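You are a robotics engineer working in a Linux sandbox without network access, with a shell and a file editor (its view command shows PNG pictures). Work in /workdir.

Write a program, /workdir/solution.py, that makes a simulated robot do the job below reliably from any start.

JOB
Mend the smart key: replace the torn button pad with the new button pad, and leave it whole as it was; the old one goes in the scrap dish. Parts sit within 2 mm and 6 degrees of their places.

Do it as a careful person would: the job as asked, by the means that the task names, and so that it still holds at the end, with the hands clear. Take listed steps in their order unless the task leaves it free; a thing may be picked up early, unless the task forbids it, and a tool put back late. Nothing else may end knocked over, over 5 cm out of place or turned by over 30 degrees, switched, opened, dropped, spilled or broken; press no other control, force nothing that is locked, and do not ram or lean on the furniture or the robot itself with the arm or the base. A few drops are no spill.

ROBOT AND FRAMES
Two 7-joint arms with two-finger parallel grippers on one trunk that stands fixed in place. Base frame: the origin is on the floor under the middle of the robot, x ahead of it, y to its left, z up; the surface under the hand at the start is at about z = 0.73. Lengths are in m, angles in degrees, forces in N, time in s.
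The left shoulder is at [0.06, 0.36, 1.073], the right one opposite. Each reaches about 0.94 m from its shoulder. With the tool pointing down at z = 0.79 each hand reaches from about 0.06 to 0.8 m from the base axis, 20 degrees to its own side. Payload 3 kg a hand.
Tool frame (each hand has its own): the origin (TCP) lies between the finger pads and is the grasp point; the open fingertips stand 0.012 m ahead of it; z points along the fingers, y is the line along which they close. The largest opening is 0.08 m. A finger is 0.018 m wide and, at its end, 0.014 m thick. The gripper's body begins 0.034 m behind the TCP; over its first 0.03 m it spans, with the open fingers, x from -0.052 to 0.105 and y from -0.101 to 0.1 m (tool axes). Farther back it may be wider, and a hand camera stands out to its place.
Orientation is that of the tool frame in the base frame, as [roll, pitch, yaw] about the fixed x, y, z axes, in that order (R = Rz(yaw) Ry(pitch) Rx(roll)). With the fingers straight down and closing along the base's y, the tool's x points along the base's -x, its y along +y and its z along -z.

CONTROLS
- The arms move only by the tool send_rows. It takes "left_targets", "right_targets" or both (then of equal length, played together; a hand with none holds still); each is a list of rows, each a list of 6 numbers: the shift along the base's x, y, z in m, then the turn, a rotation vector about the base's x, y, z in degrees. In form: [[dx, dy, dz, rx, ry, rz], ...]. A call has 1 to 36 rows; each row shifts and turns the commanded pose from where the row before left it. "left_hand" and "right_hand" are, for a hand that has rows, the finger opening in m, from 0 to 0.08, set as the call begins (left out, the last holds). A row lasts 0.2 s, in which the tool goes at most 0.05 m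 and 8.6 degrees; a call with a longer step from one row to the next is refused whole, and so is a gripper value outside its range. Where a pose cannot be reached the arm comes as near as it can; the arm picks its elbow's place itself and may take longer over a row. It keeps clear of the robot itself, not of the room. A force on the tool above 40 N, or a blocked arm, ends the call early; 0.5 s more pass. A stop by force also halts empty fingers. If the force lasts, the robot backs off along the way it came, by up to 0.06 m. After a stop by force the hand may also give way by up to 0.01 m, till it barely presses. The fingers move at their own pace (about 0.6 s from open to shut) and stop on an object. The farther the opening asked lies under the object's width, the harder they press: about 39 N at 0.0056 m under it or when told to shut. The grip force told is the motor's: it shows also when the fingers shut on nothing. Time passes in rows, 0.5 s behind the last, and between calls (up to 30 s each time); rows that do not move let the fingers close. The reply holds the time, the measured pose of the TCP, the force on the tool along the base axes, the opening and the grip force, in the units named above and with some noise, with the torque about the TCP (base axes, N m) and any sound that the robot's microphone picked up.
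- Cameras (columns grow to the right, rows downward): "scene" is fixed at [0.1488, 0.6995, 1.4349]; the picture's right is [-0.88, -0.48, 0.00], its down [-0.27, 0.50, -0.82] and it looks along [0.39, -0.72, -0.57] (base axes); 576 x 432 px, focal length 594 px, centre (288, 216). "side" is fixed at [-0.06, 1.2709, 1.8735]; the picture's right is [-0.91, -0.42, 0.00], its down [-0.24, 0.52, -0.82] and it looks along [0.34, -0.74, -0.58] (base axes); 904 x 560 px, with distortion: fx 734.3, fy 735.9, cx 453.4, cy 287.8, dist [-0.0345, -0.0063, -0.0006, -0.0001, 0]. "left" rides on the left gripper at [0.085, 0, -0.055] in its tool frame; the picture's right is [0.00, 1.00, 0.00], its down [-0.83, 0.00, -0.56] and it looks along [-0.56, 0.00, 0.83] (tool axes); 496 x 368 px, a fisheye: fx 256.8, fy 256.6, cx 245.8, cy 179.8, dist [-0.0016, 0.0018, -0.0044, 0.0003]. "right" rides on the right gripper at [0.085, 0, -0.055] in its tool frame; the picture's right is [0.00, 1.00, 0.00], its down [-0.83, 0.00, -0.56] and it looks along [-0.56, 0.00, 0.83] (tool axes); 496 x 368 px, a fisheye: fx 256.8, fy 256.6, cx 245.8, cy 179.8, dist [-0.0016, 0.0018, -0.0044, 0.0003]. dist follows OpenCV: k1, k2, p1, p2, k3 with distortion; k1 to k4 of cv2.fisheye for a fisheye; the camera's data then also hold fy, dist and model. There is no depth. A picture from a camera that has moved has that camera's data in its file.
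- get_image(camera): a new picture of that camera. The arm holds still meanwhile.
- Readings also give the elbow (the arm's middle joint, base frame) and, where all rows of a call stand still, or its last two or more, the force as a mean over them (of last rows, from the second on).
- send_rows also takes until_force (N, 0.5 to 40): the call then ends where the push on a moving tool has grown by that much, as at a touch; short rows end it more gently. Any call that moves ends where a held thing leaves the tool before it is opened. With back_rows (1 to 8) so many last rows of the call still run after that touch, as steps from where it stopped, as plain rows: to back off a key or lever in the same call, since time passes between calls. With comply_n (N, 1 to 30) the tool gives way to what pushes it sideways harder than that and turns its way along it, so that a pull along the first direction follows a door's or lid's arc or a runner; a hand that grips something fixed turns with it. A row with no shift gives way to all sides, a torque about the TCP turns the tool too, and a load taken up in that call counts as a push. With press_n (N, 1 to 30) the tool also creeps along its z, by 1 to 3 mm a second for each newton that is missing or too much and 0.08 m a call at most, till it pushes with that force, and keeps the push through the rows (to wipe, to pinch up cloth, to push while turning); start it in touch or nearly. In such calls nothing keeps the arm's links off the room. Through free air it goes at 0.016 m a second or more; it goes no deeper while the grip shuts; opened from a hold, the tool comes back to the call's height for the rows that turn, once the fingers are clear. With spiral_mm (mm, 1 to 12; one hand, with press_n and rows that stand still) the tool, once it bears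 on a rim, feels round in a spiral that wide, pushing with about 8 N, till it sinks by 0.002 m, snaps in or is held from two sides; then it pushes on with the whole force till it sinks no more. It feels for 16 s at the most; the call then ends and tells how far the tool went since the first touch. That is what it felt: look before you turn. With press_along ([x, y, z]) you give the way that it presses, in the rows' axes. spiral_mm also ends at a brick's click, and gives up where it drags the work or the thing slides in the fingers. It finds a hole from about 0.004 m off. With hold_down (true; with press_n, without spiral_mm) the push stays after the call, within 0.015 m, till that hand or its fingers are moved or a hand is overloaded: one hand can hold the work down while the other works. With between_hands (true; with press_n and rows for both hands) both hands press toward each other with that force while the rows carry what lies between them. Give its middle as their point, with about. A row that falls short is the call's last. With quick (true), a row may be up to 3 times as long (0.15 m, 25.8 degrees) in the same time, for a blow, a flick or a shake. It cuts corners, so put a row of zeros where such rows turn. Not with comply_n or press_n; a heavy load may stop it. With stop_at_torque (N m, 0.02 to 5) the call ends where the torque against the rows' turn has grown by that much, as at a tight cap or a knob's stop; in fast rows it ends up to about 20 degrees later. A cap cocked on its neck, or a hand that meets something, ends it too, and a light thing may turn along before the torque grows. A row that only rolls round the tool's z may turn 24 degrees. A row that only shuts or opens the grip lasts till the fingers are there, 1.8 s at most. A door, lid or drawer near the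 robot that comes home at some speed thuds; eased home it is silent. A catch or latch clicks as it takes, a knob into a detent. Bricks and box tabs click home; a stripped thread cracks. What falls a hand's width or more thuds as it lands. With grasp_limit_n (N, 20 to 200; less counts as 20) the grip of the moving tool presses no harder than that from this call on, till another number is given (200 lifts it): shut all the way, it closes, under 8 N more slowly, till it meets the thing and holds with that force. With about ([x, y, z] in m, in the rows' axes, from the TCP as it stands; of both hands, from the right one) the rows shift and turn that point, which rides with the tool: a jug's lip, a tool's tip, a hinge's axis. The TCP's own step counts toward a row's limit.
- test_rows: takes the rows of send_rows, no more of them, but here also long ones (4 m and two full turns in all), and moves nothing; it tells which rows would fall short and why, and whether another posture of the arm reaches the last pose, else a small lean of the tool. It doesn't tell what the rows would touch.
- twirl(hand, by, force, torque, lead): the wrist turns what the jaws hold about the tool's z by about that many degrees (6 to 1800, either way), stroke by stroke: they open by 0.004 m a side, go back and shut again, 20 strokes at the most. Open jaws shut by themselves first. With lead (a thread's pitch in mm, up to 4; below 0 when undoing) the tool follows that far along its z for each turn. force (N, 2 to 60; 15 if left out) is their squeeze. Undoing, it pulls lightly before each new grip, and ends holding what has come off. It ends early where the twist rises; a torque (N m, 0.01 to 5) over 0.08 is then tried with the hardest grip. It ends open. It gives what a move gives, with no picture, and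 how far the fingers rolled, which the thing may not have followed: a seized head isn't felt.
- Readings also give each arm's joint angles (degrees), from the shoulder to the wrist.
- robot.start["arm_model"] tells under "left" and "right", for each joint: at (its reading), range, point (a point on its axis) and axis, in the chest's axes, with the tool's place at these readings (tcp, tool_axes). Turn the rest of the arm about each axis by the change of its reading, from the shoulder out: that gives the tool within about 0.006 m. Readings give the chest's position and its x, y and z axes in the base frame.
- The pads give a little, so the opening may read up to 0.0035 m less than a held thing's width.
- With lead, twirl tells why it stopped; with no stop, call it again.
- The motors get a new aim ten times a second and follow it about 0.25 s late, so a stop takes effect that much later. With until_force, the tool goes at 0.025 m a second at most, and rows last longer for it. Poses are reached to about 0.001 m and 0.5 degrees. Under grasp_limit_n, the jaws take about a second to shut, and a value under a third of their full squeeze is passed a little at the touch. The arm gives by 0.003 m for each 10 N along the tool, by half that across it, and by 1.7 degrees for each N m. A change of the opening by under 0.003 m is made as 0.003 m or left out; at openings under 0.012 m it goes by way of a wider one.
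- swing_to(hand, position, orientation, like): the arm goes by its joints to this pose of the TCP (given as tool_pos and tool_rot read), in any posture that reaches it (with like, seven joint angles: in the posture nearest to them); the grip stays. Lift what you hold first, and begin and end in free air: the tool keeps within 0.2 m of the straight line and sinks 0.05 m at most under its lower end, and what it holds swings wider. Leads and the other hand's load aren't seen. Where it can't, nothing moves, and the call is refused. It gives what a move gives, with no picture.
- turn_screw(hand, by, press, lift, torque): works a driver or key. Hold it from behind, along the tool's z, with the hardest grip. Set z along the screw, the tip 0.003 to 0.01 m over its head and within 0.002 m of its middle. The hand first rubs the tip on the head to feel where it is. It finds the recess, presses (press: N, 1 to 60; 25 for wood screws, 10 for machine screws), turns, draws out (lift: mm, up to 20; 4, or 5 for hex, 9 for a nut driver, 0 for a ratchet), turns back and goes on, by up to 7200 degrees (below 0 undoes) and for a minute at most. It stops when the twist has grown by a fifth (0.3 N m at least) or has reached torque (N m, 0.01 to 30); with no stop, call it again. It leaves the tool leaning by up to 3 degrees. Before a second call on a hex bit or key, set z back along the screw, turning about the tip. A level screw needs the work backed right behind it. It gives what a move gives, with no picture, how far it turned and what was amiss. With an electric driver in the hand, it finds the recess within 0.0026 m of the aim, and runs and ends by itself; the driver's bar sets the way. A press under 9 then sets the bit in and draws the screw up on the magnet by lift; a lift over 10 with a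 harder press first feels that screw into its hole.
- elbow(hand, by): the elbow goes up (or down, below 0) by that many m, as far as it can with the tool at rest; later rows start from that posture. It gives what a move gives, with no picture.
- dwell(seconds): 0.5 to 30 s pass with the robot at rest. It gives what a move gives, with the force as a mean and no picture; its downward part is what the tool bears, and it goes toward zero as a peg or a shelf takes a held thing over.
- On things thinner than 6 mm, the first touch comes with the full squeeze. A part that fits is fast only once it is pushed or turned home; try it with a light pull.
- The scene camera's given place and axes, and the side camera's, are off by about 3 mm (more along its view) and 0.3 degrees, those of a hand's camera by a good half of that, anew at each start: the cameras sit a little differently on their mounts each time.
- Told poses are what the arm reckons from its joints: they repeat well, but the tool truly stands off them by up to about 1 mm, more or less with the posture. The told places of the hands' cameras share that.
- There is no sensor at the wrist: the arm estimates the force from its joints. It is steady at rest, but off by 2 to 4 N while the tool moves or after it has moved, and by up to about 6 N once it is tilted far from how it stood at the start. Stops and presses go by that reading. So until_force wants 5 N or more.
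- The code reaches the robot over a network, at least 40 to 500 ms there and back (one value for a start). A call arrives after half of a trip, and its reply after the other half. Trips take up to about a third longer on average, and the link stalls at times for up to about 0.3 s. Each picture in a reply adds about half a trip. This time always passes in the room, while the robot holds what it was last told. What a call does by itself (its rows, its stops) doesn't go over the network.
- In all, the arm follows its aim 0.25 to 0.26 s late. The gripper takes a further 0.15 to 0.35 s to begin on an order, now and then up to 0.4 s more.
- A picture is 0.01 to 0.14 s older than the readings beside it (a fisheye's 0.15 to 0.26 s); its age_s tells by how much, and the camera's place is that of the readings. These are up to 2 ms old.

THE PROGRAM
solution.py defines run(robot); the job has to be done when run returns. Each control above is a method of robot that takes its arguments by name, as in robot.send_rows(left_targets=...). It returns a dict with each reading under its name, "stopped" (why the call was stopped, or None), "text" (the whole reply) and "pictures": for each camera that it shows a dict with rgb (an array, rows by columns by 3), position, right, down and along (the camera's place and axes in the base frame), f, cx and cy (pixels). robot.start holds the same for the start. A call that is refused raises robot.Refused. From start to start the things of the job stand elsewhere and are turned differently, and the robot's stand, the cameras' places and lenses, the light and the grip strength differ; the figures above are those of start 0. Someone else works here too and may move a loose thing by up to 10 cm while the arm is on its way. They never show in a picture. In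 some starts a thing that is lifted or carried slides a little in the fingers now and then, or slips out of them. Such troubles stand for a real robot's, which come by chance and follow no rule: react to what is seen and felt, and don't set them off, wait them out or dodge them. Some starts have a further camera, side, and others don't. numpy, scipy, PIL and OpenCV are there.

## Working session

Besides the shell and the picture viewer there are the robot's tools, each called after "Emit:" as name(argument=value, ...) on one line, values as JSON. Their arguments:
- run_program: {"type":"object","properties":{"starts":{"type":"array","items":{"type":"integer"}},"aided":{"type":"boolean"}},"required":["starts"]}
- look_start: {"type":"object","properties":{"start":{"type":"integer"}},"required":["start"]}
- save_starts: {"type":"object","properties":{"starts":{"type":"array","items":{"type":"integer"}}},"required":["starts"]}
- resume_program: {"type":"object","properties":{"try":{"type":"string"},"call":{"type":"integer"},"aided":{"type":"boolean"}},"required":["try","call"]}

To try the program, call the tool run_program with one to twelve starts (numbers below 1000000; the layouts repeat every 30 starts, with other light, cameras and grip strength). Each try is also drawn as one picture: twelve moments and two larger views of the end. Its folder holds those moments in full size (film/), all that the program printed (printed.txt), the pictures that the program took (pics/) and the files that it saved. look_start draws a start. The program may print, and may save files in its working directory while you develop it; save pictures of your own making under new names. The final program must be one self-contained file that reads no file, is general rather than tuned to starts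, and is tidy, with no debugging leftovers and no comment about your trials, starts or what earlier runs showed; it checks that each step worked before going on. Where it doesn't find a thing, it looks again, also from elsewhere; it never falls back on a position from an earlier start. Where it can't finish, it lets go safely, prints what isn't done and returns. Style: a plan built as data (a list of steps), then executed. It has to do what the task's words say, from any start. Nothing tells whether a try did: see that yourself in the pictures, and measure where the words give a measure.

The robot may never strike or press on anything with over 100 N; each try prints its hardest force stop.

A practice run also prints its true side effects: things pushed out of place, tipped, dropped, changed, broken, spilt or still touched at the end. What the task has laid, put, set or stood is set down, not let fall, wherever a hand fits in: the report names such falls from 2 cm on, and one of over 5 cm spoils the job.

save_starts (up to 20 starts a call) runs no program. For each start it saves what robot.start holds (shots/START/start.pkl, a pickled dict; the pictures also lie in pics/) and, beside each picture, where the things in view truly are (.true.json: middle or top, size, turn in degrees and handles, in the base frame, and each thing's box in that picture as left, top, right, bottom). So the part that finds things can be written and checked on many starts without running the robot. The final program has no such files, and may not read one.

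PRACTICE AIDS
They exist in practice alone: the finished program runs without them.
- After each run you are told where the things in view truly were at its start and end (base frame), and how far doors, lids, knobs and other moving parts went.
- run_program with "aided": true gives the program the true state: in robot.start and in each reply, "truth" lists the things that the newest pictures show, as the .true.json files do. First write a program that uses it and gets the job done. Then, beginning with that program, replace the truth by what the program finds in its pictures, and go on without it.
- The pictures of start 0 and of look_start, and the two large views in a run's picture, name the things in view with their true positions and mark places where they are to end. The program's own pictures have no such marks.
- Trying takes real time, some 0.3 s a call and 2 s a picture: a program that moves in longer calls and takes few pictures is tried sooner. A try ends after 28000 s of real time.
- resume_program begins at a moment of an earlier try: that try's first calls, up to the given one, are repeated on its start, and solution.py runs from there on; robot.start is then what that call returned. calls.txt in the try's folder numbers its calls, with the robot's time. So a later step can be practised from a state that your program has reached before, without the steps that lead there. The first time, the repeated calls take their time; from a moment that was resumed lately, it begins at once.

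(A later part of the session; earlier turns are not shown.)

View /tmp/s.png

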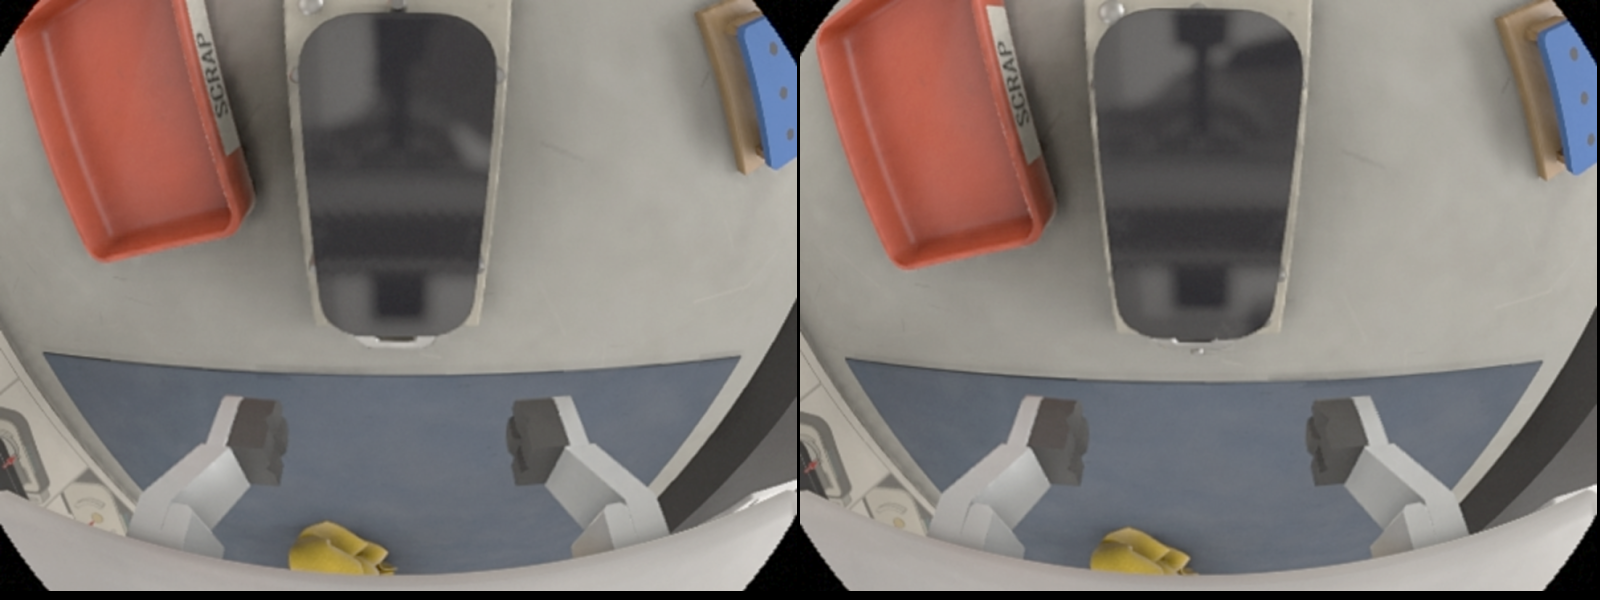

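```bash
cd /workdir && wc -l src/*.py && cat src/b_motion.py
```

```text
  338 src/a_vision.py
  791 src/b_motion.py
   47 src/c_dev.py
    5 src/x_apart.py
   39 src/x_drop.py
   35 src/x_pull.py
 1255 total


# ----------------------------------------------------------------------------------------- moving

TIP = 12.5  # from the tool's origin to the fingertips
REACH = 780  # how far from its shoulder an upright hand works
STIFFNESS = 2.5  # N for each mm that a blocked hand is sent on
STILL = np.zeros(3)


class Trouble(Exception):
    """Something did not go as it should."""


class Arm:
    def __init__(self, robot, side, readings):
        self.robot, self.side, self.readings = robot, side, readings
        self.sign = 1 if side == "left" else -1
        self.shoulder = np.array([60.0, 360 * self.sign])
        self.mount = None

    @property
    def pose(self):
        position, angles = (self.readings[f"{self.side}_tool_{what}"] for what in ("pos", "rot"))
        pose = shift(*1000 * np.asarray(position))
        pose[:3, :3] = Rotation.from_euler("xyz", angles, degrees=True).as_matrix()
        return pose

    @property
    def gap(self):
        return 1000 * self.readings[f"{self.side}_finger_gap"]

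    @property
    def force(self):
        return np.asarray(self.readings[f"{self.side}_ft_force"])

    def call(self, control, **arguments):
        try:
            reply = control(**arguments)
        except self.robot.Refused as refusal:
            raise Trouble(f"a call was refused: {refusal}") from refusal
        self.readings.update(reply, sounds=f"{self.readings['sounds']} {reply.get('heard') or ''}".strip())
        return reply

    def send(self, rows, opening=None, **options):
        """Play rows of shifts, with or without turns; tells whether a touch asked for ended them."""
        rows = [np.r_[np.divide(row[:3], 1000), row[3:], STILL][:6].tolist() for row in rows]
        options[f"{self.side}_targets"] = rows
        if opening is not None:
            options[f"{self.side}_hand"] = min(opening, 80) / 1000
        reply = self.call(self.robot.send_rows, **options)
        if reply["stopped"] and not ("until_force" in options and "force" in reply["stopped"]):
            raise Trouble(reply["stopped"])
        return bool(reply["stopped"])

    def rows_to(self, goal, pace):
        way = goal[:3, 3] - self.pose[:3, 3]
        spin = as_six(goal @ inv(self.pose))[3:]
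        count = min(35, 1 + int(max(norm(way) / pace, norm(spin) / 7)))
        return [np.r_[way, spin] / count] * count

    def move(self, goal, pace=35, opening=None):
        self.send(self.rows_to(goal, pace) + [STILL], opening)

    def settle(self, goal, within=0.3, pace=12):
        """Move to a pose and correct what is left over."""
        idle = self.force
        self.move(goal, pace)
        for _ in range(4):
            miss = goal[:3, 3] - self.pose[:3, 3]
            if norm(miss * (1, 1, 0.5)) < within and norm(as_six(goal @ inv(self.pose))[3:]) < 0.45:
                return
            if norm(self.force - idle) > 10:
                self.relax(idle)
                break
            self.move(shift(*-0.25 * miss) @ goal)
        if norm(goal[:3, 3] - self.pose[:3, 3]) > 2:
            raise Trouble(f"the {self.side} hand does not get where it should")

    def rise(self, height, pace=12):
        if height > self.pose[2, 3] + 1:
            self.move(shift(z=height - self.pose[2, 3]) @ self.pose, pace)

    def travel(self, goal, over=0, pace=35, opening=None):
        """Go up to the height `over`, across, and down to the goal."""
        self.rise(max(over, goal[2, 3]), pace)
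        above = shift(z=max(self.pose[2, 3] - goal[2, 3], 0)) @ goal
        start, end = (wrap(heading(pose @ DOWN) + 90 * self.sign) for pose in (self.pose, goal))
        if abs(end - start) > 160:
            self.move(shift(*self.pose[:3, 3]) @ turn(z=-90 * self.sign) @ DOWN)
        self.move(above, pace, opening)
        if above[2, 3] > goal[2, 3] + 2:
            self.move(goal, pace)

    def feel(self, goal, force=6, pace=1.0):
        """Creep toward a pose; tells whether the hand met something on the way."""
        return self.send(self.rows_to(goal, pace), until_force=force)

    def push(self, way):
        self.send([np.divide(way, 2)] * 2 + [STILL] * 2)

    def relax(self, idle):
        """Give way until the force on the hand is about what it was when idle."""
        for _ in range(6):
            if norm(self.force - idle) > 4:
                self.push(0.7 * (self.force - idle) / STIFFNESS)

    def grip(self, opening, squeeze=200):
        self.send([STILL] * (5 if opening else 8), opening, grasp_limit_n=squeeze)

    def reachable(self, pose):
        """The pose, drawn toward the shoulder if it lies too far out."""
        out = pose[:2, 3] - self.shoulder
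        return shift(*-unit(out) * max(norm(out) - REACH, 0)) @ pose

    def picture(self):
        return self.call(self.robot.get_image, camera=self.side)["pictures"][self.side]

    def look(self):
        return View(self.picture(), self.pose, self.gap, self.mount)

    def calibrate(self):
        """Find the camera's true place on the hand, moving on while the fingers are hard to see."""
        for _ in range(4):
            found = true_mount(self.picture(), self.gap)
            log("mount", self.side, found.pose[:3, 3] - MOUNT[:3, 3], found.support)  #DEV
            if found.support > 0.8:
                self.mount = found.pose
                return
            self.move(shift(-25, 0, 10) @ self.pose, opening=70)
        raise Trouble(f"the {self.side} camera does not show the fingers")


# ---------------------------------------------------------------------------------------- the job

@dataclass(frozen=True, eq=False)
class Part:
    shape: Shape
    in_hand: Shape
    seat: float  # its top over the shell's rim when it is home
    entry: float  # how far over home it stands when it has missed its seat
    play: float  # how far over home it may stand when it has found it
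    bite: tuple  # how far below its top the fingertips go: at least, and where there is room
    slack: float  # how much wider than the part the fingers open
    squeeze: float = 200


PARTS = {
    "cover": Part(COVER, COVER, 8.8, 7.0, 2.5, (6, 13), 10),
    "stack": Part(STACK, STACK, 0.5, 3.5, 1.2, (1.5, 6.5), 5),
    "carrier": Part(CARRIER, CARRIER, 0.5, 2.0, 1.0, (0.9, 2), 5),
    "board": Part(BOARD, BOARD, -1.6, 3.3, 1.6, (0.7, 3), 5),
    "torn pad": Part(OLD_PAD, SQUEEZED_OLD_PAD, -3.3, 2.6, 1.2, (2, 3.5), 7, 20),
    "new pad": Part(NEW_PAD, SQUEEZED_NEW_PAD, -3.3, 2.6, 1.2, (2, 3.5), 7, 20),
}
TABLE = 730
KEY_TOP = 41  # over the table
LOOKOUTS = ((400, -40), (490, 40), (400, 150), (400, -200), (560, -100), (300, 0))
NUDGES = ((0, 0), (0, 0), (0.9, 0), (-0.9, 0), (0, 0.9), (0, -0.9), (1.8, 0), (-1.8, 0),
          (1, 1), (-1, -1), (1, -1), (-1, 1))
LYING = (5, 5, 3, 2, 2, 5)  # how far a part may lie from where it was thought to
STANDING = (5, 5, 1, 0.5, 0.5, 5)  # the same for what stands on the table
SEEN, SURE = 0.6, 0.78  # the support from which a fit counts, and from which it ends a search
LANE = 115  # from the shell's middle along the key to where a part is clear of the holder
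LEAN = 15  # how far the hand may lean sideways with its fingers on the table
MEETING = shift(430, 0, 930)  # where the hands pass a part
TRIES = 8


def squared(pose):
    """The pose laid flat and turned by right angles to point away from the robot."""
    return level(pose) @ turn(z=wrap(heading(pose), 90) - heading(pose))


class Job:
    def __init__(self, robot):
        readings = dict(robot.start, sounds="")
        self.work, self.aide = (Arm(robot, side, readings) for side in ("right", "left"))
        self.overview = []
        self.places = {}  # where each thing was last seen or put
        self.view = None  # the last close look
        self.shell = None
        self.seats = {name: part.seat for name, part in PARTS.items()}
        self.spot = None  # where the part that is being handled can be laid down
        self.held = None  # the Part in the working hand
        self.hold = None  # its pose in the tool frame
        self.width = None  # the finger gap on it

    @property
    def table(self):
        return self.places["key"][2, 3] - KEY_TOP

    @property
    def clear(self):
        """The height at which the empty hand passes over the key."""
        return self.table + KEY_TOP + TIP + 12

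    @property
    def latched(self):
        """Whether the cover's catches hold, going by the last of their sounds."""
        sounds = self.work.readings["sounds"]
        return sounds.rfind("snap") >= sounds.rfind("pop")

    def home(self, name):
        return self.shell @ shift(z=self.seats[name])

    # looking

    def stand_by(self, arm):
        arm.travel(shift(400, 520 * arm.sign, 1020) @ turn(z=-45 * arm.sign) @ DOWN, opening=80)

    def look_out(self, x, y):
        self.work.travel(shift(x, y, 1020) @ DOWN, opening=80)
        return self.work.look()

    def look_over(self, pose, ahead=50, height=35):
        goal = level(pose) @ shift(ahead, 0, height) @ DOWN
        goal[2, 3] = max(goal[2, 3], self.clear - 8)
        self.work.travel(self.work.reachable(goal), self.clear, opening=60)
        self.work.send([STILL])
        self.view = self.work.look()
        return self.view

    def measure(self, shape, guess):
        """Look at a thing from close by."""
        if shape is DISH:
            return detect(self.look_over(squared(guess), 0, 70), DISH, guess, (12, 12), STANDING, 15)
        view, stances = self.look_over(guess), (shape, *shape.others)
        found = detect(view, shape, guess, (12, 12), LYING, 15)
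        log("close", shape.name, found)  #DEV
        if found.support < SURE and shape.name in PARTS:
            found = best_of(detect(view, each, guess, (12, 12), LYING, 15) for each in stances)
            log("stance", found)  #DEV
        if 0.3 < found.support < SURE and shape.name in PARTS:
            leaning = best_of(detect_leaning(view, each, found.pose) for each in stances[:2])
            log("leaning", leaning)  #DEV
            found = leaning if leaning.support > found.support + 0.05 else found
        return found

    def search(self, shape, last):
        """Likely poses of a thing that is not where it was, from one viewpoint after another."""
        around = [squared(level(pose, self.table)) for pose in (last, self.places["key"])]
        near = ((self.look_over(centre @ turn(z=z), 0, 160), centre, 150)
                for z in (0, -90 * self.work.sign) for centre in around)
        far = ((self.look_out(x, y), around[1], 300) for x, y in LOOKOUTS)
        for view, centre, half in chain(near, far):
            fits = []
            for each in (shape, *shape.others):
                planes = [centre @ shift(z=each.size[2] + z) for z in (1, 13, 25)]
                rough = best_of((found for plane in planes
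                                 for found in candidates(view, each, plane, (half, half), count=4)
                                 if self.may_be(view, found)), 6)
                fits += [refine(view, found, (5, 5, 6, 3, 3, 5)) for found in rough]
                if best_of(fits).support < SURE and shape.name in PARTS and each.stance != "on edge":
                    fits += [detect_leaning(view, each, found.pose) for found in rough[:2]]
            found = best_of(each for each in fits if self.may_be(view, each))
            log("search", shape.name, found)  #DEV
            if found.support > SEEN - 0.1:
                swing = heading(found.pose) - heading(last)
                yield found.pose @ turn(z=wrap(swing, shape.period) - swing)

    def may_be(self, view, found):
        """Rules out what floats or is sunk, and the open shell, which has the cover's outline."""
        if found.shape is COVER:
            face, _ = view.flatten(found.pose, (30, 12), 2)
            if np.median(face[..., 1]) > 0.4 * np.percentile(view.rgb[..., 1], 98):
                return False
        return 0 < found.pose[2, 3] - self.table < KEY_TOP + 25

    def sight(self, shape):
        """Find a thing where it was or elsewhere, and fit it from right over it."""
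        last = self.places[shape.name]
        for guess in chain([last], self.search(shape, last)):
            for _ in range(3):
                found = self.measure(shape, guess)
                if found.support < SEEN or not self.may_be(self.view, found):
                    break
                if norm(found.pose[:3, 3] - guess[:3, 3]) < 10:
                    self.places[shape.name] = found.pose
                    return found
                guess = found.pose
        raise Trouble(f"the {shape.name} is nowhere to be seen")

    def locate(self, shape):
        return self.sight(shape).pose

    def find_room(self, name):
        """Choose a bare place on the mat for a part and the fingers beside it."""
        step, half, mat = 2, 150, level(self.places["key"], self.table + 2)
        cells = (np.add(PARTS[name].shape.size[:2], (24, 48)) // (2 * step) * 2 + 1).astype(int)
        for x, y in LOOKOUTS:
            flat, shown = self.look_out(x, y).flatten(mat, (step * half, step * half), step)
            red, blue = (shade - np.median(shade[half - 40:half + 40, half - 40:half + 40])
                         for shade in chroma(cv2.GaussianBlur(flat, (0, 0), 1.5)))
            bare = cv2.medianBlur(np.uint8(shown & (blue > 0) & (blue - red > 0.12) & (blue - red < 0.6)), 5)
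            rows, columns = np.nonzero(cv2.erode(bare, np.ones(cells[::-1], np.uint8), borderValue=0))
            points = step * np.c_[columns - half, rows - half, 0 * rows]
            out = norm(apply(mat, points)[:, :2] - self.work.shoulder, axis=1)
            if np.any(out < REACH):
                self.spot = mat @ shift(*points[np.argmin(out + 0.3 * np.abs(points[:, 0]))])
                log("spot", self.spot)  #DEV
                return
        raise Trouble(f"there is no room on the mat for the {name}")

    def follow_shell(self, view, shape):
        """The shell has a little play in its holder: see where it stands now."""
        found = fit(view, shape.edges, self.shell, (0.8, 0.8, 0.4, 0.2, 0.2, 1))
        log("shell", shape.name, found)  #DEV
        if found.support > SURE:
            self.shell = level(found.pose, self.shell[2, 3])
        return found.support > SEEN

    def is_seated(self, name):
        view, part = self.look_over(self.shell), PARTS[name]
        if name != "cover":
            self.follow_shell(view, SHELL)
        found = detect(view, part.shape, self.home(name), (10, 10), LYING, 10)
        off = as_six(inv(self.home(name)) @ found.pose)
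        log("seated", name, found, off)  #DEV
        if found.support < SEEN:
            return False
        self.places[part.shape.name] = found.pose
        return norm(off[:2]) < 1.8 and abs(off[2]) < part.play + 0.3 and norm(off[3:]) < 3.5
< truncated lines 332-465 >
... 3]) for pose in (start, goal))
        corners = (max(x0, LANE), y0), (max(x1, LANE), y1), (x1, y1)
        return [self.shell @ shift(*corner) @ inv(level(start)) @ start for corner in corners]

    def carry(self, goal):
        """Take the held part to a pose, just high enough to pass over the shell."""
        part, arm = self.held, self.work
        hand = goal @ inv(self.hold)
        distance = norm((hand - arm.pose)[:2, 3])
        hanging = max(TIP, *(tool[2, 3] - apply(tool @ self.hold, part.shape.corners)[:, 2].min()
                             for tool in (arm.pose, hand)))
        over = self.shell[2, 3] + part.entry + 4 + hanging if distance > 8 else 0
        arm.rise(over, pace=5)
        for pose in self.route(arm.pose @ self.hold, goal) if distance > 40 else ():
            self.check_grip()
            corner = arm.reachable(pose @ inv(self.hold))
            if norm((corner - arm.pose)[:2, 3]) > 10:
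                arm.travel(shift(z=max(over, arm.pose[2, 3]) - corner[2, 3]) @ corner, pace=15)
        arm.travel(hand, over, pace=15)
        self.check_grip()

    def release(self):
        self.places[self.held.shape.name], self.held = self.work.pose @ self.hold, None
        self.work.grip(self.work.gap + 5)
        self.work.rise(self.clear)

    def resting(self, spot):
        """The pose in which the held part meets a surface, with the hand leaning little."""
        upright = DOWN @ self.hold
        lean = as_six(inv(level(upright)) @ upright)[3:]
        pose = spot @ turn(*unit(lean) * max(norm(lean) - 12, 0))
        return shift(z=spot[2, 3] - apply(pose, self.held.shape.corners)[:, 2].min()) @ pose

    def set_down(self, spot):
        """Lower the held part until it rests on the surface at a spot, and let go."""
        shape, goal = self.held.shape, self.resting(spot)
        self.carry(shift(z=22) @ goal)
        if not self.work.feel(shift(z=5) @ goal @ inv(self.hold), force=8, pace=3):
            self.work.feel(shift(z=-8) @ goal @ inv(self.hold))
        log("set down", shape.name, self.work.pose @ self.hold, goal)  #DEV
        self.release()
        self.places[shape.name] = level(self.places[shape.name], spot[2, 3] + shape.size[2])

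    def insert(self, name):
        """Lower the held part into its seat, trying round about where it catches."""
        part, arm, home = PARTS[name], self.work, self.home(name)
        self.carry(shift(z=part.entry + 6) @ home)
        self.check_hold()
        nudges = list(NUDGES)
        while nudges and self.is_held_square():
            goal = home @ shift(*nudges.pop(0)) @ inv(self.hold)
            arm.settle(shift(z=part.entry + 1.2) @ goal, pace=3)
            arm.feel(shift(z=-2) @ goal)
            self.check_grip()
            log("insert", name, as_six(inv(home) @ arm.pose @ self.hold))  #DEV
            if (arm.pose @ self.hold)[2, 3] - home[2, 3] < part.play:
                return
            arm.move(shift(z=2) @ arm.pose)
            if self.check_hold():
                nudges.insert(0, (0, 0))
        raise Trouble(f"the {name} does not go into its seat")

    def pinch_pose(self, back=0):
        """The helping hand on the loop, leaning away from the working hand, or so far drawn back."""
        pinch = self.places["key"] @ shift(58.5, 0, -6) @ turn(y=35) @ turn(z=180) @ DOWN
        return shift(z=0.4 * back) @ pinch @ shift(z=-back)

    def pinch_loop(self):
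        aide = self.aide
        aide.travel(self.pinch_pose(120), opening=36)
        aide.move(self.pinch_pose(45))
        aide.settle(self.pinch_pose() @ shift(z=-12), within=0.6)
        aide.feel(self.pinch_pose(), force=8, pace=2)
        aide.settle(self.pinch_pose(), within=0.4)
        aide.grip(0)
        if not 22 < aide.gap < 28:
            raise Trouble("the fingers have not caught the loop")

    def free_loop(self, idle):
        self.aide.relax(idle)
        self.aide.grip(36)
        self.aide.move(self.pinch_pose(45), pace=15)
        self.aide.move(self.pinch_pose(120))
        self.stand_by(self.aide)

    def pull_braced(self):
        """Pull the cover up while the helping hand pushes the shell ever harder against its end peg."""
        work, aide, key = self.work, self.aide, self.places["key"]
        brace, start, idle = key[:3, :3] @ (-1, 0, -0.55), work.pose[2, 3], work.force
        aide.push(4 * brace)
        self.close_on(PARTS["cover"], key, COVER.size[1])
        for _ in range(7):
            work.push((0, 0, 2))
            log("pull", work.pose[2, 3] - start, work.force - idle, aide.force, self.latched)  #DEV
            if not self.latched or work.pose[2, 3] > start + 6:
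                break
            aide.push(1.5 * brace)
        if not self.latched:
            work.rise(start + 18, pace=4)
        if self.latched:
            work.relax(idle)
            work.feel(shift(z=start - work.pose[2, 3]) @ work.pose)
            self.held = None
            raise Trouble("the cover does not come off")

    def recover(self):
        """Get back to an empty hand that is clear of the work."""
        if self.is_gripping():
            try:
                self.set_down(self.spot)
            except Trouble:
                if self.is_gripping():
                    self.work.feel(level(self.work.pose @ DOWN, self.table + TIP) @ DOWN, pace=3)
                    self.release()
        if self.held:
            shape, self.held = self.held.shape, None
            self.places[shape.name] = level(self.work.pose @ self.hold, self.table + shape.size[2])
        if "key" in self.places:
            self.work.grip(self.work.gap + 5)
            self.work.rise(self.clear)

    # the steps of the plan

    def find_key(self):
        """Look down on the table till two pictures agree on a key, then make sure from close by."""
        self.work.calibrate()
        self.stand_by(self.aide)
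        self.overview = [self.look_out(*LOOKOUTS[0])]
        for x, y in LOOKOUTS[1:]:
            view = self.look_out(x, y)
            found = best_of(detect(view, KEY, rough.pose, (8, 8), (3, 3, 0.5, 0.3, 0.3, 3), 4)
                            for other in self.overview
                            for rough in candidates(other, KEY, shift(500, 0, TABLE + KEY_TOP), (220, 250), count=6))
            self.overview.append(view)
            log("key", found)  #DEV
            if found.support > SURE:
                self.places["key"] = level(found.pose) @ turn(z=180 * (found.pose[1, 0] * self.work.sign > 0))
                found = self.measure(KEY, self.places["key"])
                if found.support > SURE:
                    self.places["key"] = level(found.pose)
                    return
        raise Trouble("the key is nowhere to be seen")

    def find_loop(self):
        """See which end of the key has the loop; the hand on that side will hold it."""
        key, lead = self.places["key"], 0
        from_side = (self.look_over(key @ turn(z=90 * self.work.sign), ahead, 50) for ahead in (40, 10, 55))
        for view in chain(self.overview, from_side):
            seen = fit(view, KEY.edges, key, (1, 1, 0.5, 0.2, 0.2, 1)).pose
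            front, back = (fit(view, LOOP, seen @ turn(z=z), np.full(6, 0.3)).support for z in (0, 180))
            lead += front - back
            log("loop", front, back)  #DEV
            if abs(lead) > 0.5:
                break
        else:
            raise Trouble("the key's loop cannot be made out")
        self.places["key"] = key @ turn(z=180 * (lead < 0))
        if self.places["key"][1, 0] * self.aide.sign < 0:
            self.aide.calibrate()
            self.stand_by(self.work)
            self.work, self.aide = self.aide, self.work

    def find_things(self):
        plane = level(self.places["key"], self.table + 20)
        for view in chain(self.overview, (self.look_out(x, y) for x, y in LOOKOUTS)):
            for shape in (NEW_PAD, DISH):
                if shape.name not in self.places:
                    found = detect(view, shape, plane, (200, 280), (5, 5, 2, 0.5, 0.5, 5))
                    log("wide", shape.name, found)  #DEV
                    if found.support > SEEN:
                        self.places[shape.name] = level(found.pose)
            if {NEW_PAD.name, DISH.name} <= set(self.places):
                return
        raise Trouble("the new pad or the scrap dish is nowhere to be seen")

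    def pull_cover(self):
        if not self.latched:
            return
        self.find_room("cover")
        key = self.places["key"] = level(self.locate(KEY))
        self.shell = key @ shift(z=-PARTS["cover"].seat)
        self.places.update({name: self.home(name) for name in ("cover", "carrier", "board", "torn pad")})
        grasp = key @ shift(z=2.5) @ turn(y=-25) @ DOWN
        self.work.travel(shift(z=35) @ grasp, self.clear, opening=COVER.size[1] + PARTS["cover"].slack)
        self.work.settle(grasp, within=0.4)
        idle = self.aide.force
        try:
            self.pinch_loop()
            idle = self.aide.force
            self.pull_braced()
        finally:
            self.free_loop(idle)
        self.check_grip()

    def gauge(self, name, *followers):
        """Note how high a part stands in its seat, as the measure for those that will follow it."""
        above = (self.locate(PARTS[name].shape) - self.home(name))[2, 3]
        log("gauge", name, above)  #DEV
        if abs(above) < 2.5:
            self.seats.update({each: PARTS[each].seat + above for each in followers})

    def lay_aside(self, name):
        if not self.held:
            self.pick(name)
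        self.set_down(self.spot)
        lying = self.locate(PARTS[name].shape)
        if tilt(lying) > 5 or norm((lying - self.spot)[:2, 3]) > 20:
            raise Trouble(f"the {name} does not lie flat in its place")

    def lay_stack_aside(self):
        """Take out the carrier and the board: together while they are, else one after the other."""
        if self.under_carrier() == "board":
            self.lay_aside("stack")
        if not self.is_stacked() and self.locate(BOARD)[2, 3] > self.table + 15:
            self.lay_aside("board")

    def is_stacked(self):
        """Whether the board lies square under the carrier; if in doubt, the carrier is moved off."""
        for _ in range(3):
            under = self.under_carrier()
            if under:
                return under == "board"
            self.lay_aside("carrier")
        raise Trouble("what lies under the carrier cannot be made out")

    def is_scrapped(self, name):
        found = self.sight(PARTS[name].shape)
        corners = apply(inv(self.places[DISH.name]) @ found.pose, found.shape.corners)
        log("in dish", inv(self.places[DISH.name]) @ found.pose)  #DEV
        return corners[:, 2].mean() < -6 and np.all(np.abs(corners[:, :2]) < np.divide(DISH.size[:2], 2))

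    def scrap(self, name):
        dish = self.locate(DISH)
        if self.is_scrapped(name):
            return
        self.fetch(name)
        floor = squared(dish) @ shift(z=4 - DISH.size[2])
        self.carry(shift(z=30) @ self.resting(floor))
        found = detect(self.work.look(), DISH, dish, (6, 6), (2, 2, 0.5, 0.3, 0.3, 2), 4)
        log("dish", found)  #DEV
        if found.support < SEEN - 0.1:
            raise Trouble("the scrap dish has been moved")
        self.check_hold()
        self.set_down(floor)
        if not self.is_scrapped(name):
            raise Trouble(f"the {name} does not lie in the dish")

    def check_empty(self):
        if not any(self.follow_shell(self.look_over(self.shell, ahead), EMPTY_SHELL) for ahead in (50, 40, 55)):
            raise Trouble("the empty shell cannot be made out")

    def seat(self, name):
        self.fetch(name)
        self.insert(name)
        self.release()
        if not self.is_seated(name):
            raise Trouble(f"the {name} is not in its seat")

    def seat_stack(self):
        """Seat the board and the carrier: together while they are, else one after the other."""
        stacked = self.is_stacked()
        if not stacked and not self.is_seated("board"):
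            self.seat("board")
        self.seat("stack" if stacked else "carrier")
        if self.under_carrier() != "board":
            raise Trouble("the board is not under the carrier")

    def press_cover(self):
        """Press the cover with shut fingers until it has snapped home."""
        arm, on_top = self.work, self.home("cover") @ shift(z=TIP) @ DOWN
        if not self.latched:
            arm.travel(shift(z=6) @ on_top, self.clear, opening=0)
            idle = arm.force
            arm.feel(shift(z=-3) @ on_top)
            while not self.latched and arm.force[2] - idle[2] < 30 and arm.pose[2, 3] > on_top[2, 3] - 4:
                arm.push((0, 0, -1.5))
                log("press", arm.pose[2, 3] - on_top[2, 3], arm.force - idle, self.latched)  #DEV
            arm.relax(idle)
        if not self.latched:
            self.seat("cover")
            raise Trouble("the cover has not snapped home")
        top = self.locate(KEY)
        if top[2, 3] > self.home("cover")[2, 3] + 1.5 or tilt(top) > 2:
            raise Trouble("the cover does not lie flat on the shell")

    def withdraw(self):
        if "key" in self.places:
            self.work.rise(self.clear + 150, pace=35)


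PLAN = [
    ("find the key", Job.find_key),
    ("find the key's loop", Job.find_loop),
    ("find the new pad and the scrap dish", Job.find_things),
    ("pull the cover off", Job.pull_cover),
    ("lay the cover on the mat", Job.lay_aside, "cover"),
    ("see how the cell's carrier sits", Job.gauge, "carrier", "carrier", "stack"),
    ("lay the board and the carrier with its cell on the mat", Job.lay_stack_aside),
    ("see how the torn pad sits", Job.gauge, "torn pad", "new pad"),
    ("put the torn pad in the scrap dish", Job.scrap, "torn pad"),
    ("see that the shell is empty", Job.check_empty),
    ("seat the new pad", Job.seat, "new pad"),
    ("seat the board and the carrier", Job.seat_stack),
    ("seat the cover", Job.seat, "cover"),
    ("press the cover home", Job.press_cover),
    ("take the hand away", Job.withdraw),
]


def carry_out(job, title, step, *arguments):
    """Try a step until it has worked, tidying up after each failure; tells whether it has."""
    log("==", title)  #DEV
    for _ in range(TRIES):
        try:
            step(job, *arguments)
            return True
        except Trouble as trouble:
            print(f"{title}: {trouble}")
            log("!!", trouble)  #DEV
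        with suppress(Trouble):
            job.recover()
    return False


def run(robot):
    robot = spy(robot)  #DEV
    job = Job(robot)
    for index, step in enumerate(PLAN):
        if not carry_out(job, *step):
            with suppress(Trouble):
                job.withdraw()
            print("Not done:", "; ".join(title for title, *_ in PLAN[index:]))
            post_mortem(job)  #DEV
            return
    print("The key is mended.")
```

```bash
cd /workdir && sed -n 325,470p src/b_motion.py
```

```text
    def under_carrier(self):
        """What shows through the carrier's window: the chip of the "board", the "mat", or neither.

        Where green shows around the carrier, the board is not square under it, so it is neither.
        """
        carrier = self.locate(CARRIER)
        window, plate = (np.median(self.view.flatten(carrier @ shift(x), half, 0.5)[0], axis=(0, 1))
                         for x, half in ((19, (6, 6)), (33, (2, 10))))
        red, blue = np.subtract(chroma(window), chroma(plate))
        around, _ = self.view.flatten(carrier, (50, 28), 1)
        log("under", window[1] / plate[1], blue - red, tinted(around, BOARD.tint).sum())  #DEV
        if 0.22 < window[1] / plate[1] < 0.8 and blue - red < 0.6 and tinted(around, BOARD.tint).sum() < 40:
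            return "board" if blue - red < 0.2 and carrier[2, 3] > self.table + 3.3 else "mat"
        return None

    def check_hold(self):
        """See how the part lies in the fingers now; tells whether it has slid."""
        shape, view = self.held.in_hand, self.work.look()
        expected = view.tool @ self.hold
        firm = detect(view, shape, expected, (8, 2), (2, 0.5, 0.2, 0.3, 0.4, 1), 0)
        loose = best_of(detect(view, shape, expected @ shift(z=z) @ turn(y=y), (12, 2), (4, 1, 3, 1, 6, 1.5), 0)
                        for y, z in product((0, -12, 12), (0, -3, -6)) if -z < self.held.bite[1])
        slid = as_six(inv(expected) @ loose.pose)
        log("hold", shape.name, "firm", as_six(inv(expected) @ firm.pose), firm.support, "loose", slid, loose.support)  #DEV
        sank = abs(slid[2]) > 1.2 or abs(slid[4]) > 1.8
        found = loose if sank and loose.support > firm.support else firm
        if found.support < SEEN - 0.1:
            raise Trouble(f"the {self.held.shape.name} cannot be made out in the fingers")
        self.hold = inv(view.tool) @ found.pose
        return norm(found.pose[:3, 3] - expected[:3, 3]) > 1

    # handling

    def is_held_square(self):
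        off = as_six(DOWN @ self.hold)
        return abs(off[0]) < 6 and norm(off[3:]) < 6

    def is_gripping(self):
        return self.held is not None and abs(self.work.gap - self.width) < 3

    def check_grip(self):
        if not self.is_gripping():
            raise Trouble(f"the {self.held.shape.name} has left the fingers")

    def close_on(self, part, pose, width):
        arm = self.work
        arm.grip(0, part.squeeze)
        if not -4.5 < arm.gap - width < 2.5:
            raise Trouble(f"the fingers have not caught the {part.shape.name}")
        self.held, self.width, self.hold = part, arm.gap, inv(arm.pose) @ pose
        self.hold[1, 3] = 0

    def grasps(self, part, pose):
        """Ways to take a part, best first: a frame on its top, and its width in that frame."""
        length, width, _ = part.shape.size
        to_shell = apply(inv(pose), self.shell[:3, 3])[:2]
        for x in (to_shell[0] if 2 < norm(to_shell) < 15 else 0, 0.3 * length, -0.3 * length):
            yield pose @ shift(x), width
        if length < 70:
            yield pose @ turn(z=90 * np.sign(wrap(45 - heading(pose)))), length

    def pick(self, name):
        self.find_room(name)
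        found = self.sight(PARTS[name].shape)
        part, pose, arm = replace(PARTS[name], shape=found.shape), found.pose, self.work
        stray = tilt(pose) > 5 or part.shape.stance == "on edge"
        for grasp, width in self.grasps(part, pose):
            roll = stray * np.degrees(np.arcsin(grasp[2, 1]))
            lean = np.clip(roll, -LEAN, LEAN)
            on_top = level(grasp) @ turn(x=lean) @ shift(z=TIP) @ DOWN
            above, drop = on_top @ shift(z=-3), np.radians(abs(roll - lean)) * width / 2
            least, most = np.add(part.bite, (drop, drop + 2 * stray))
            if grasp[2, 3] > self.shell[2, 3] + 2.2:
                most = np.clip(grasp[2, 3] - self.shell[2, 3], least + 0.6, most)
            arm.travel(shift(z=self.clear - above[2, 3]) @ above, self.clear, opening=width + part.slack + 3 * stray)
            if not arm.feel(above, force=8, pace=5) and arm.pose[2, 3] < above[2, 3] + 1.5:
                arm.settle(above, within=0.5)
                arm.feel(on_top @ shift(z=most))
            log("bite", name, (inv(on_top) @ arm.pose)[:3, 3], least)  #DEV
            if (inv(on_top) @ arm.pose)[2, 3] > least:
                self.close_on(part, pose, width)
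                return
        raise Trouble(f"the fingers do not get down beside the {name}")

    def fetch(self, name):
        """Take a part square and face up in the fingers, righting it on the mat first if need be."""
        for _ in range(5):
            self.pick(name)
            if self.held.shape.stance == "on edge":
                self.set_down(self.spot @ turn(x=LEAN))
            elif not self.is_held_square():
                self.set_down(self.spot)
            elif self.held.shape.stance == "face down":
                self.turn_over()
            else:
                return
        raise Trouble(f"the {name} cannot be taken square")

    def turn_over(self):
        """Pass the held pad to the other hand, which takes it by its ends and lays it on the mat."""
        work, aide, part = self.work, self.aide, self.held
        length, _, thickness = part.shape.size
        work.travel(MEETING @ DOWN, pace=20)
        work.move(MEETING @ turn(x=90 * aide.sign) @ DOWN)
        self.check_grip()
        face = work.pose @ self.hold @ turn(x=180) @ shift(z=thickness)
        taking = face @ turn(z=-90 * aide.sign) @ shift(z=TIP - 6) @ DOWN
        laying = shift(*self.spot[:3, 3]) @ shift(z=TIP) @ DOWN
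        try:
            aide.move(taking @ shift(z=-60), opening=length + 14)
            aide.settle(taking, within=0.6)
            aide.grip(0, part.squeeze)
            log("handover", aide.gap, as_six(inv(taking) @ aide.pose), aide.force, work.force)  #DEV
            if abs(aide.gap - length) > 5:
                raise Trouble(f"the {aide.side} hand has not caught the {part.shape.name}")
            self.held, self.places[part.shape.name] = None, self.spot @ shift(z=thickness)
            work.grip(work.gap + 10)
            work.move(work.pose @ shift(z=-60))
            self.stand_by(work)
            aide.move(shift(z=120) @ laying, pace=20)
            aide.move(shift(z=15) @ laying, pace=15)
            aide.feel(shift(z=-3) @ laying)
        finally:
            aide.grip(length + 8)
            aide.move(aide.pose @ shift(z=-60))
            self.stand_by(aide)

    def route(self, start, goal):
        """Poses that lead a part lengthwise out to the mat, across, and lengthwise in to its goal.

        That keeps it in the open, and it does not roll over an edge if it slips.
        """
        (x0, y0, _), (x1, y1, _) = (apply(inv(self.shell), pose[:3, 3]) for pose in (start, goal))
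        corners = (max(x0, LANE), y0), (max(x1, LANE), y1), (x1, y1)
        return [self.shell @ shift(*corner) @ inv(level(start)) @ start for corner in corners]

    def carry(self, goal):
        """Take the held part to a pose, just high enough to pass over the shell."""
        part, arm = self.held, self.work
        hand = goal @ inv(self.hold)
        distance = norm((hand - arm.pose)[:2, 3])
        hanging = max(TIP, *(tool[2, 3] - apply(tool @ self.hold, part.shape.corners)[:, 2].min()
                             for tool in (arm.pose, hand)))
        over = self.shell[2, 3] + part.entry + 4 + hanging if distance > 8 else 0
        arm.rise(over, pace=5)
        for pose in self.route(arm.pose @ self.hold, goal) if distance > 40 else ():
```

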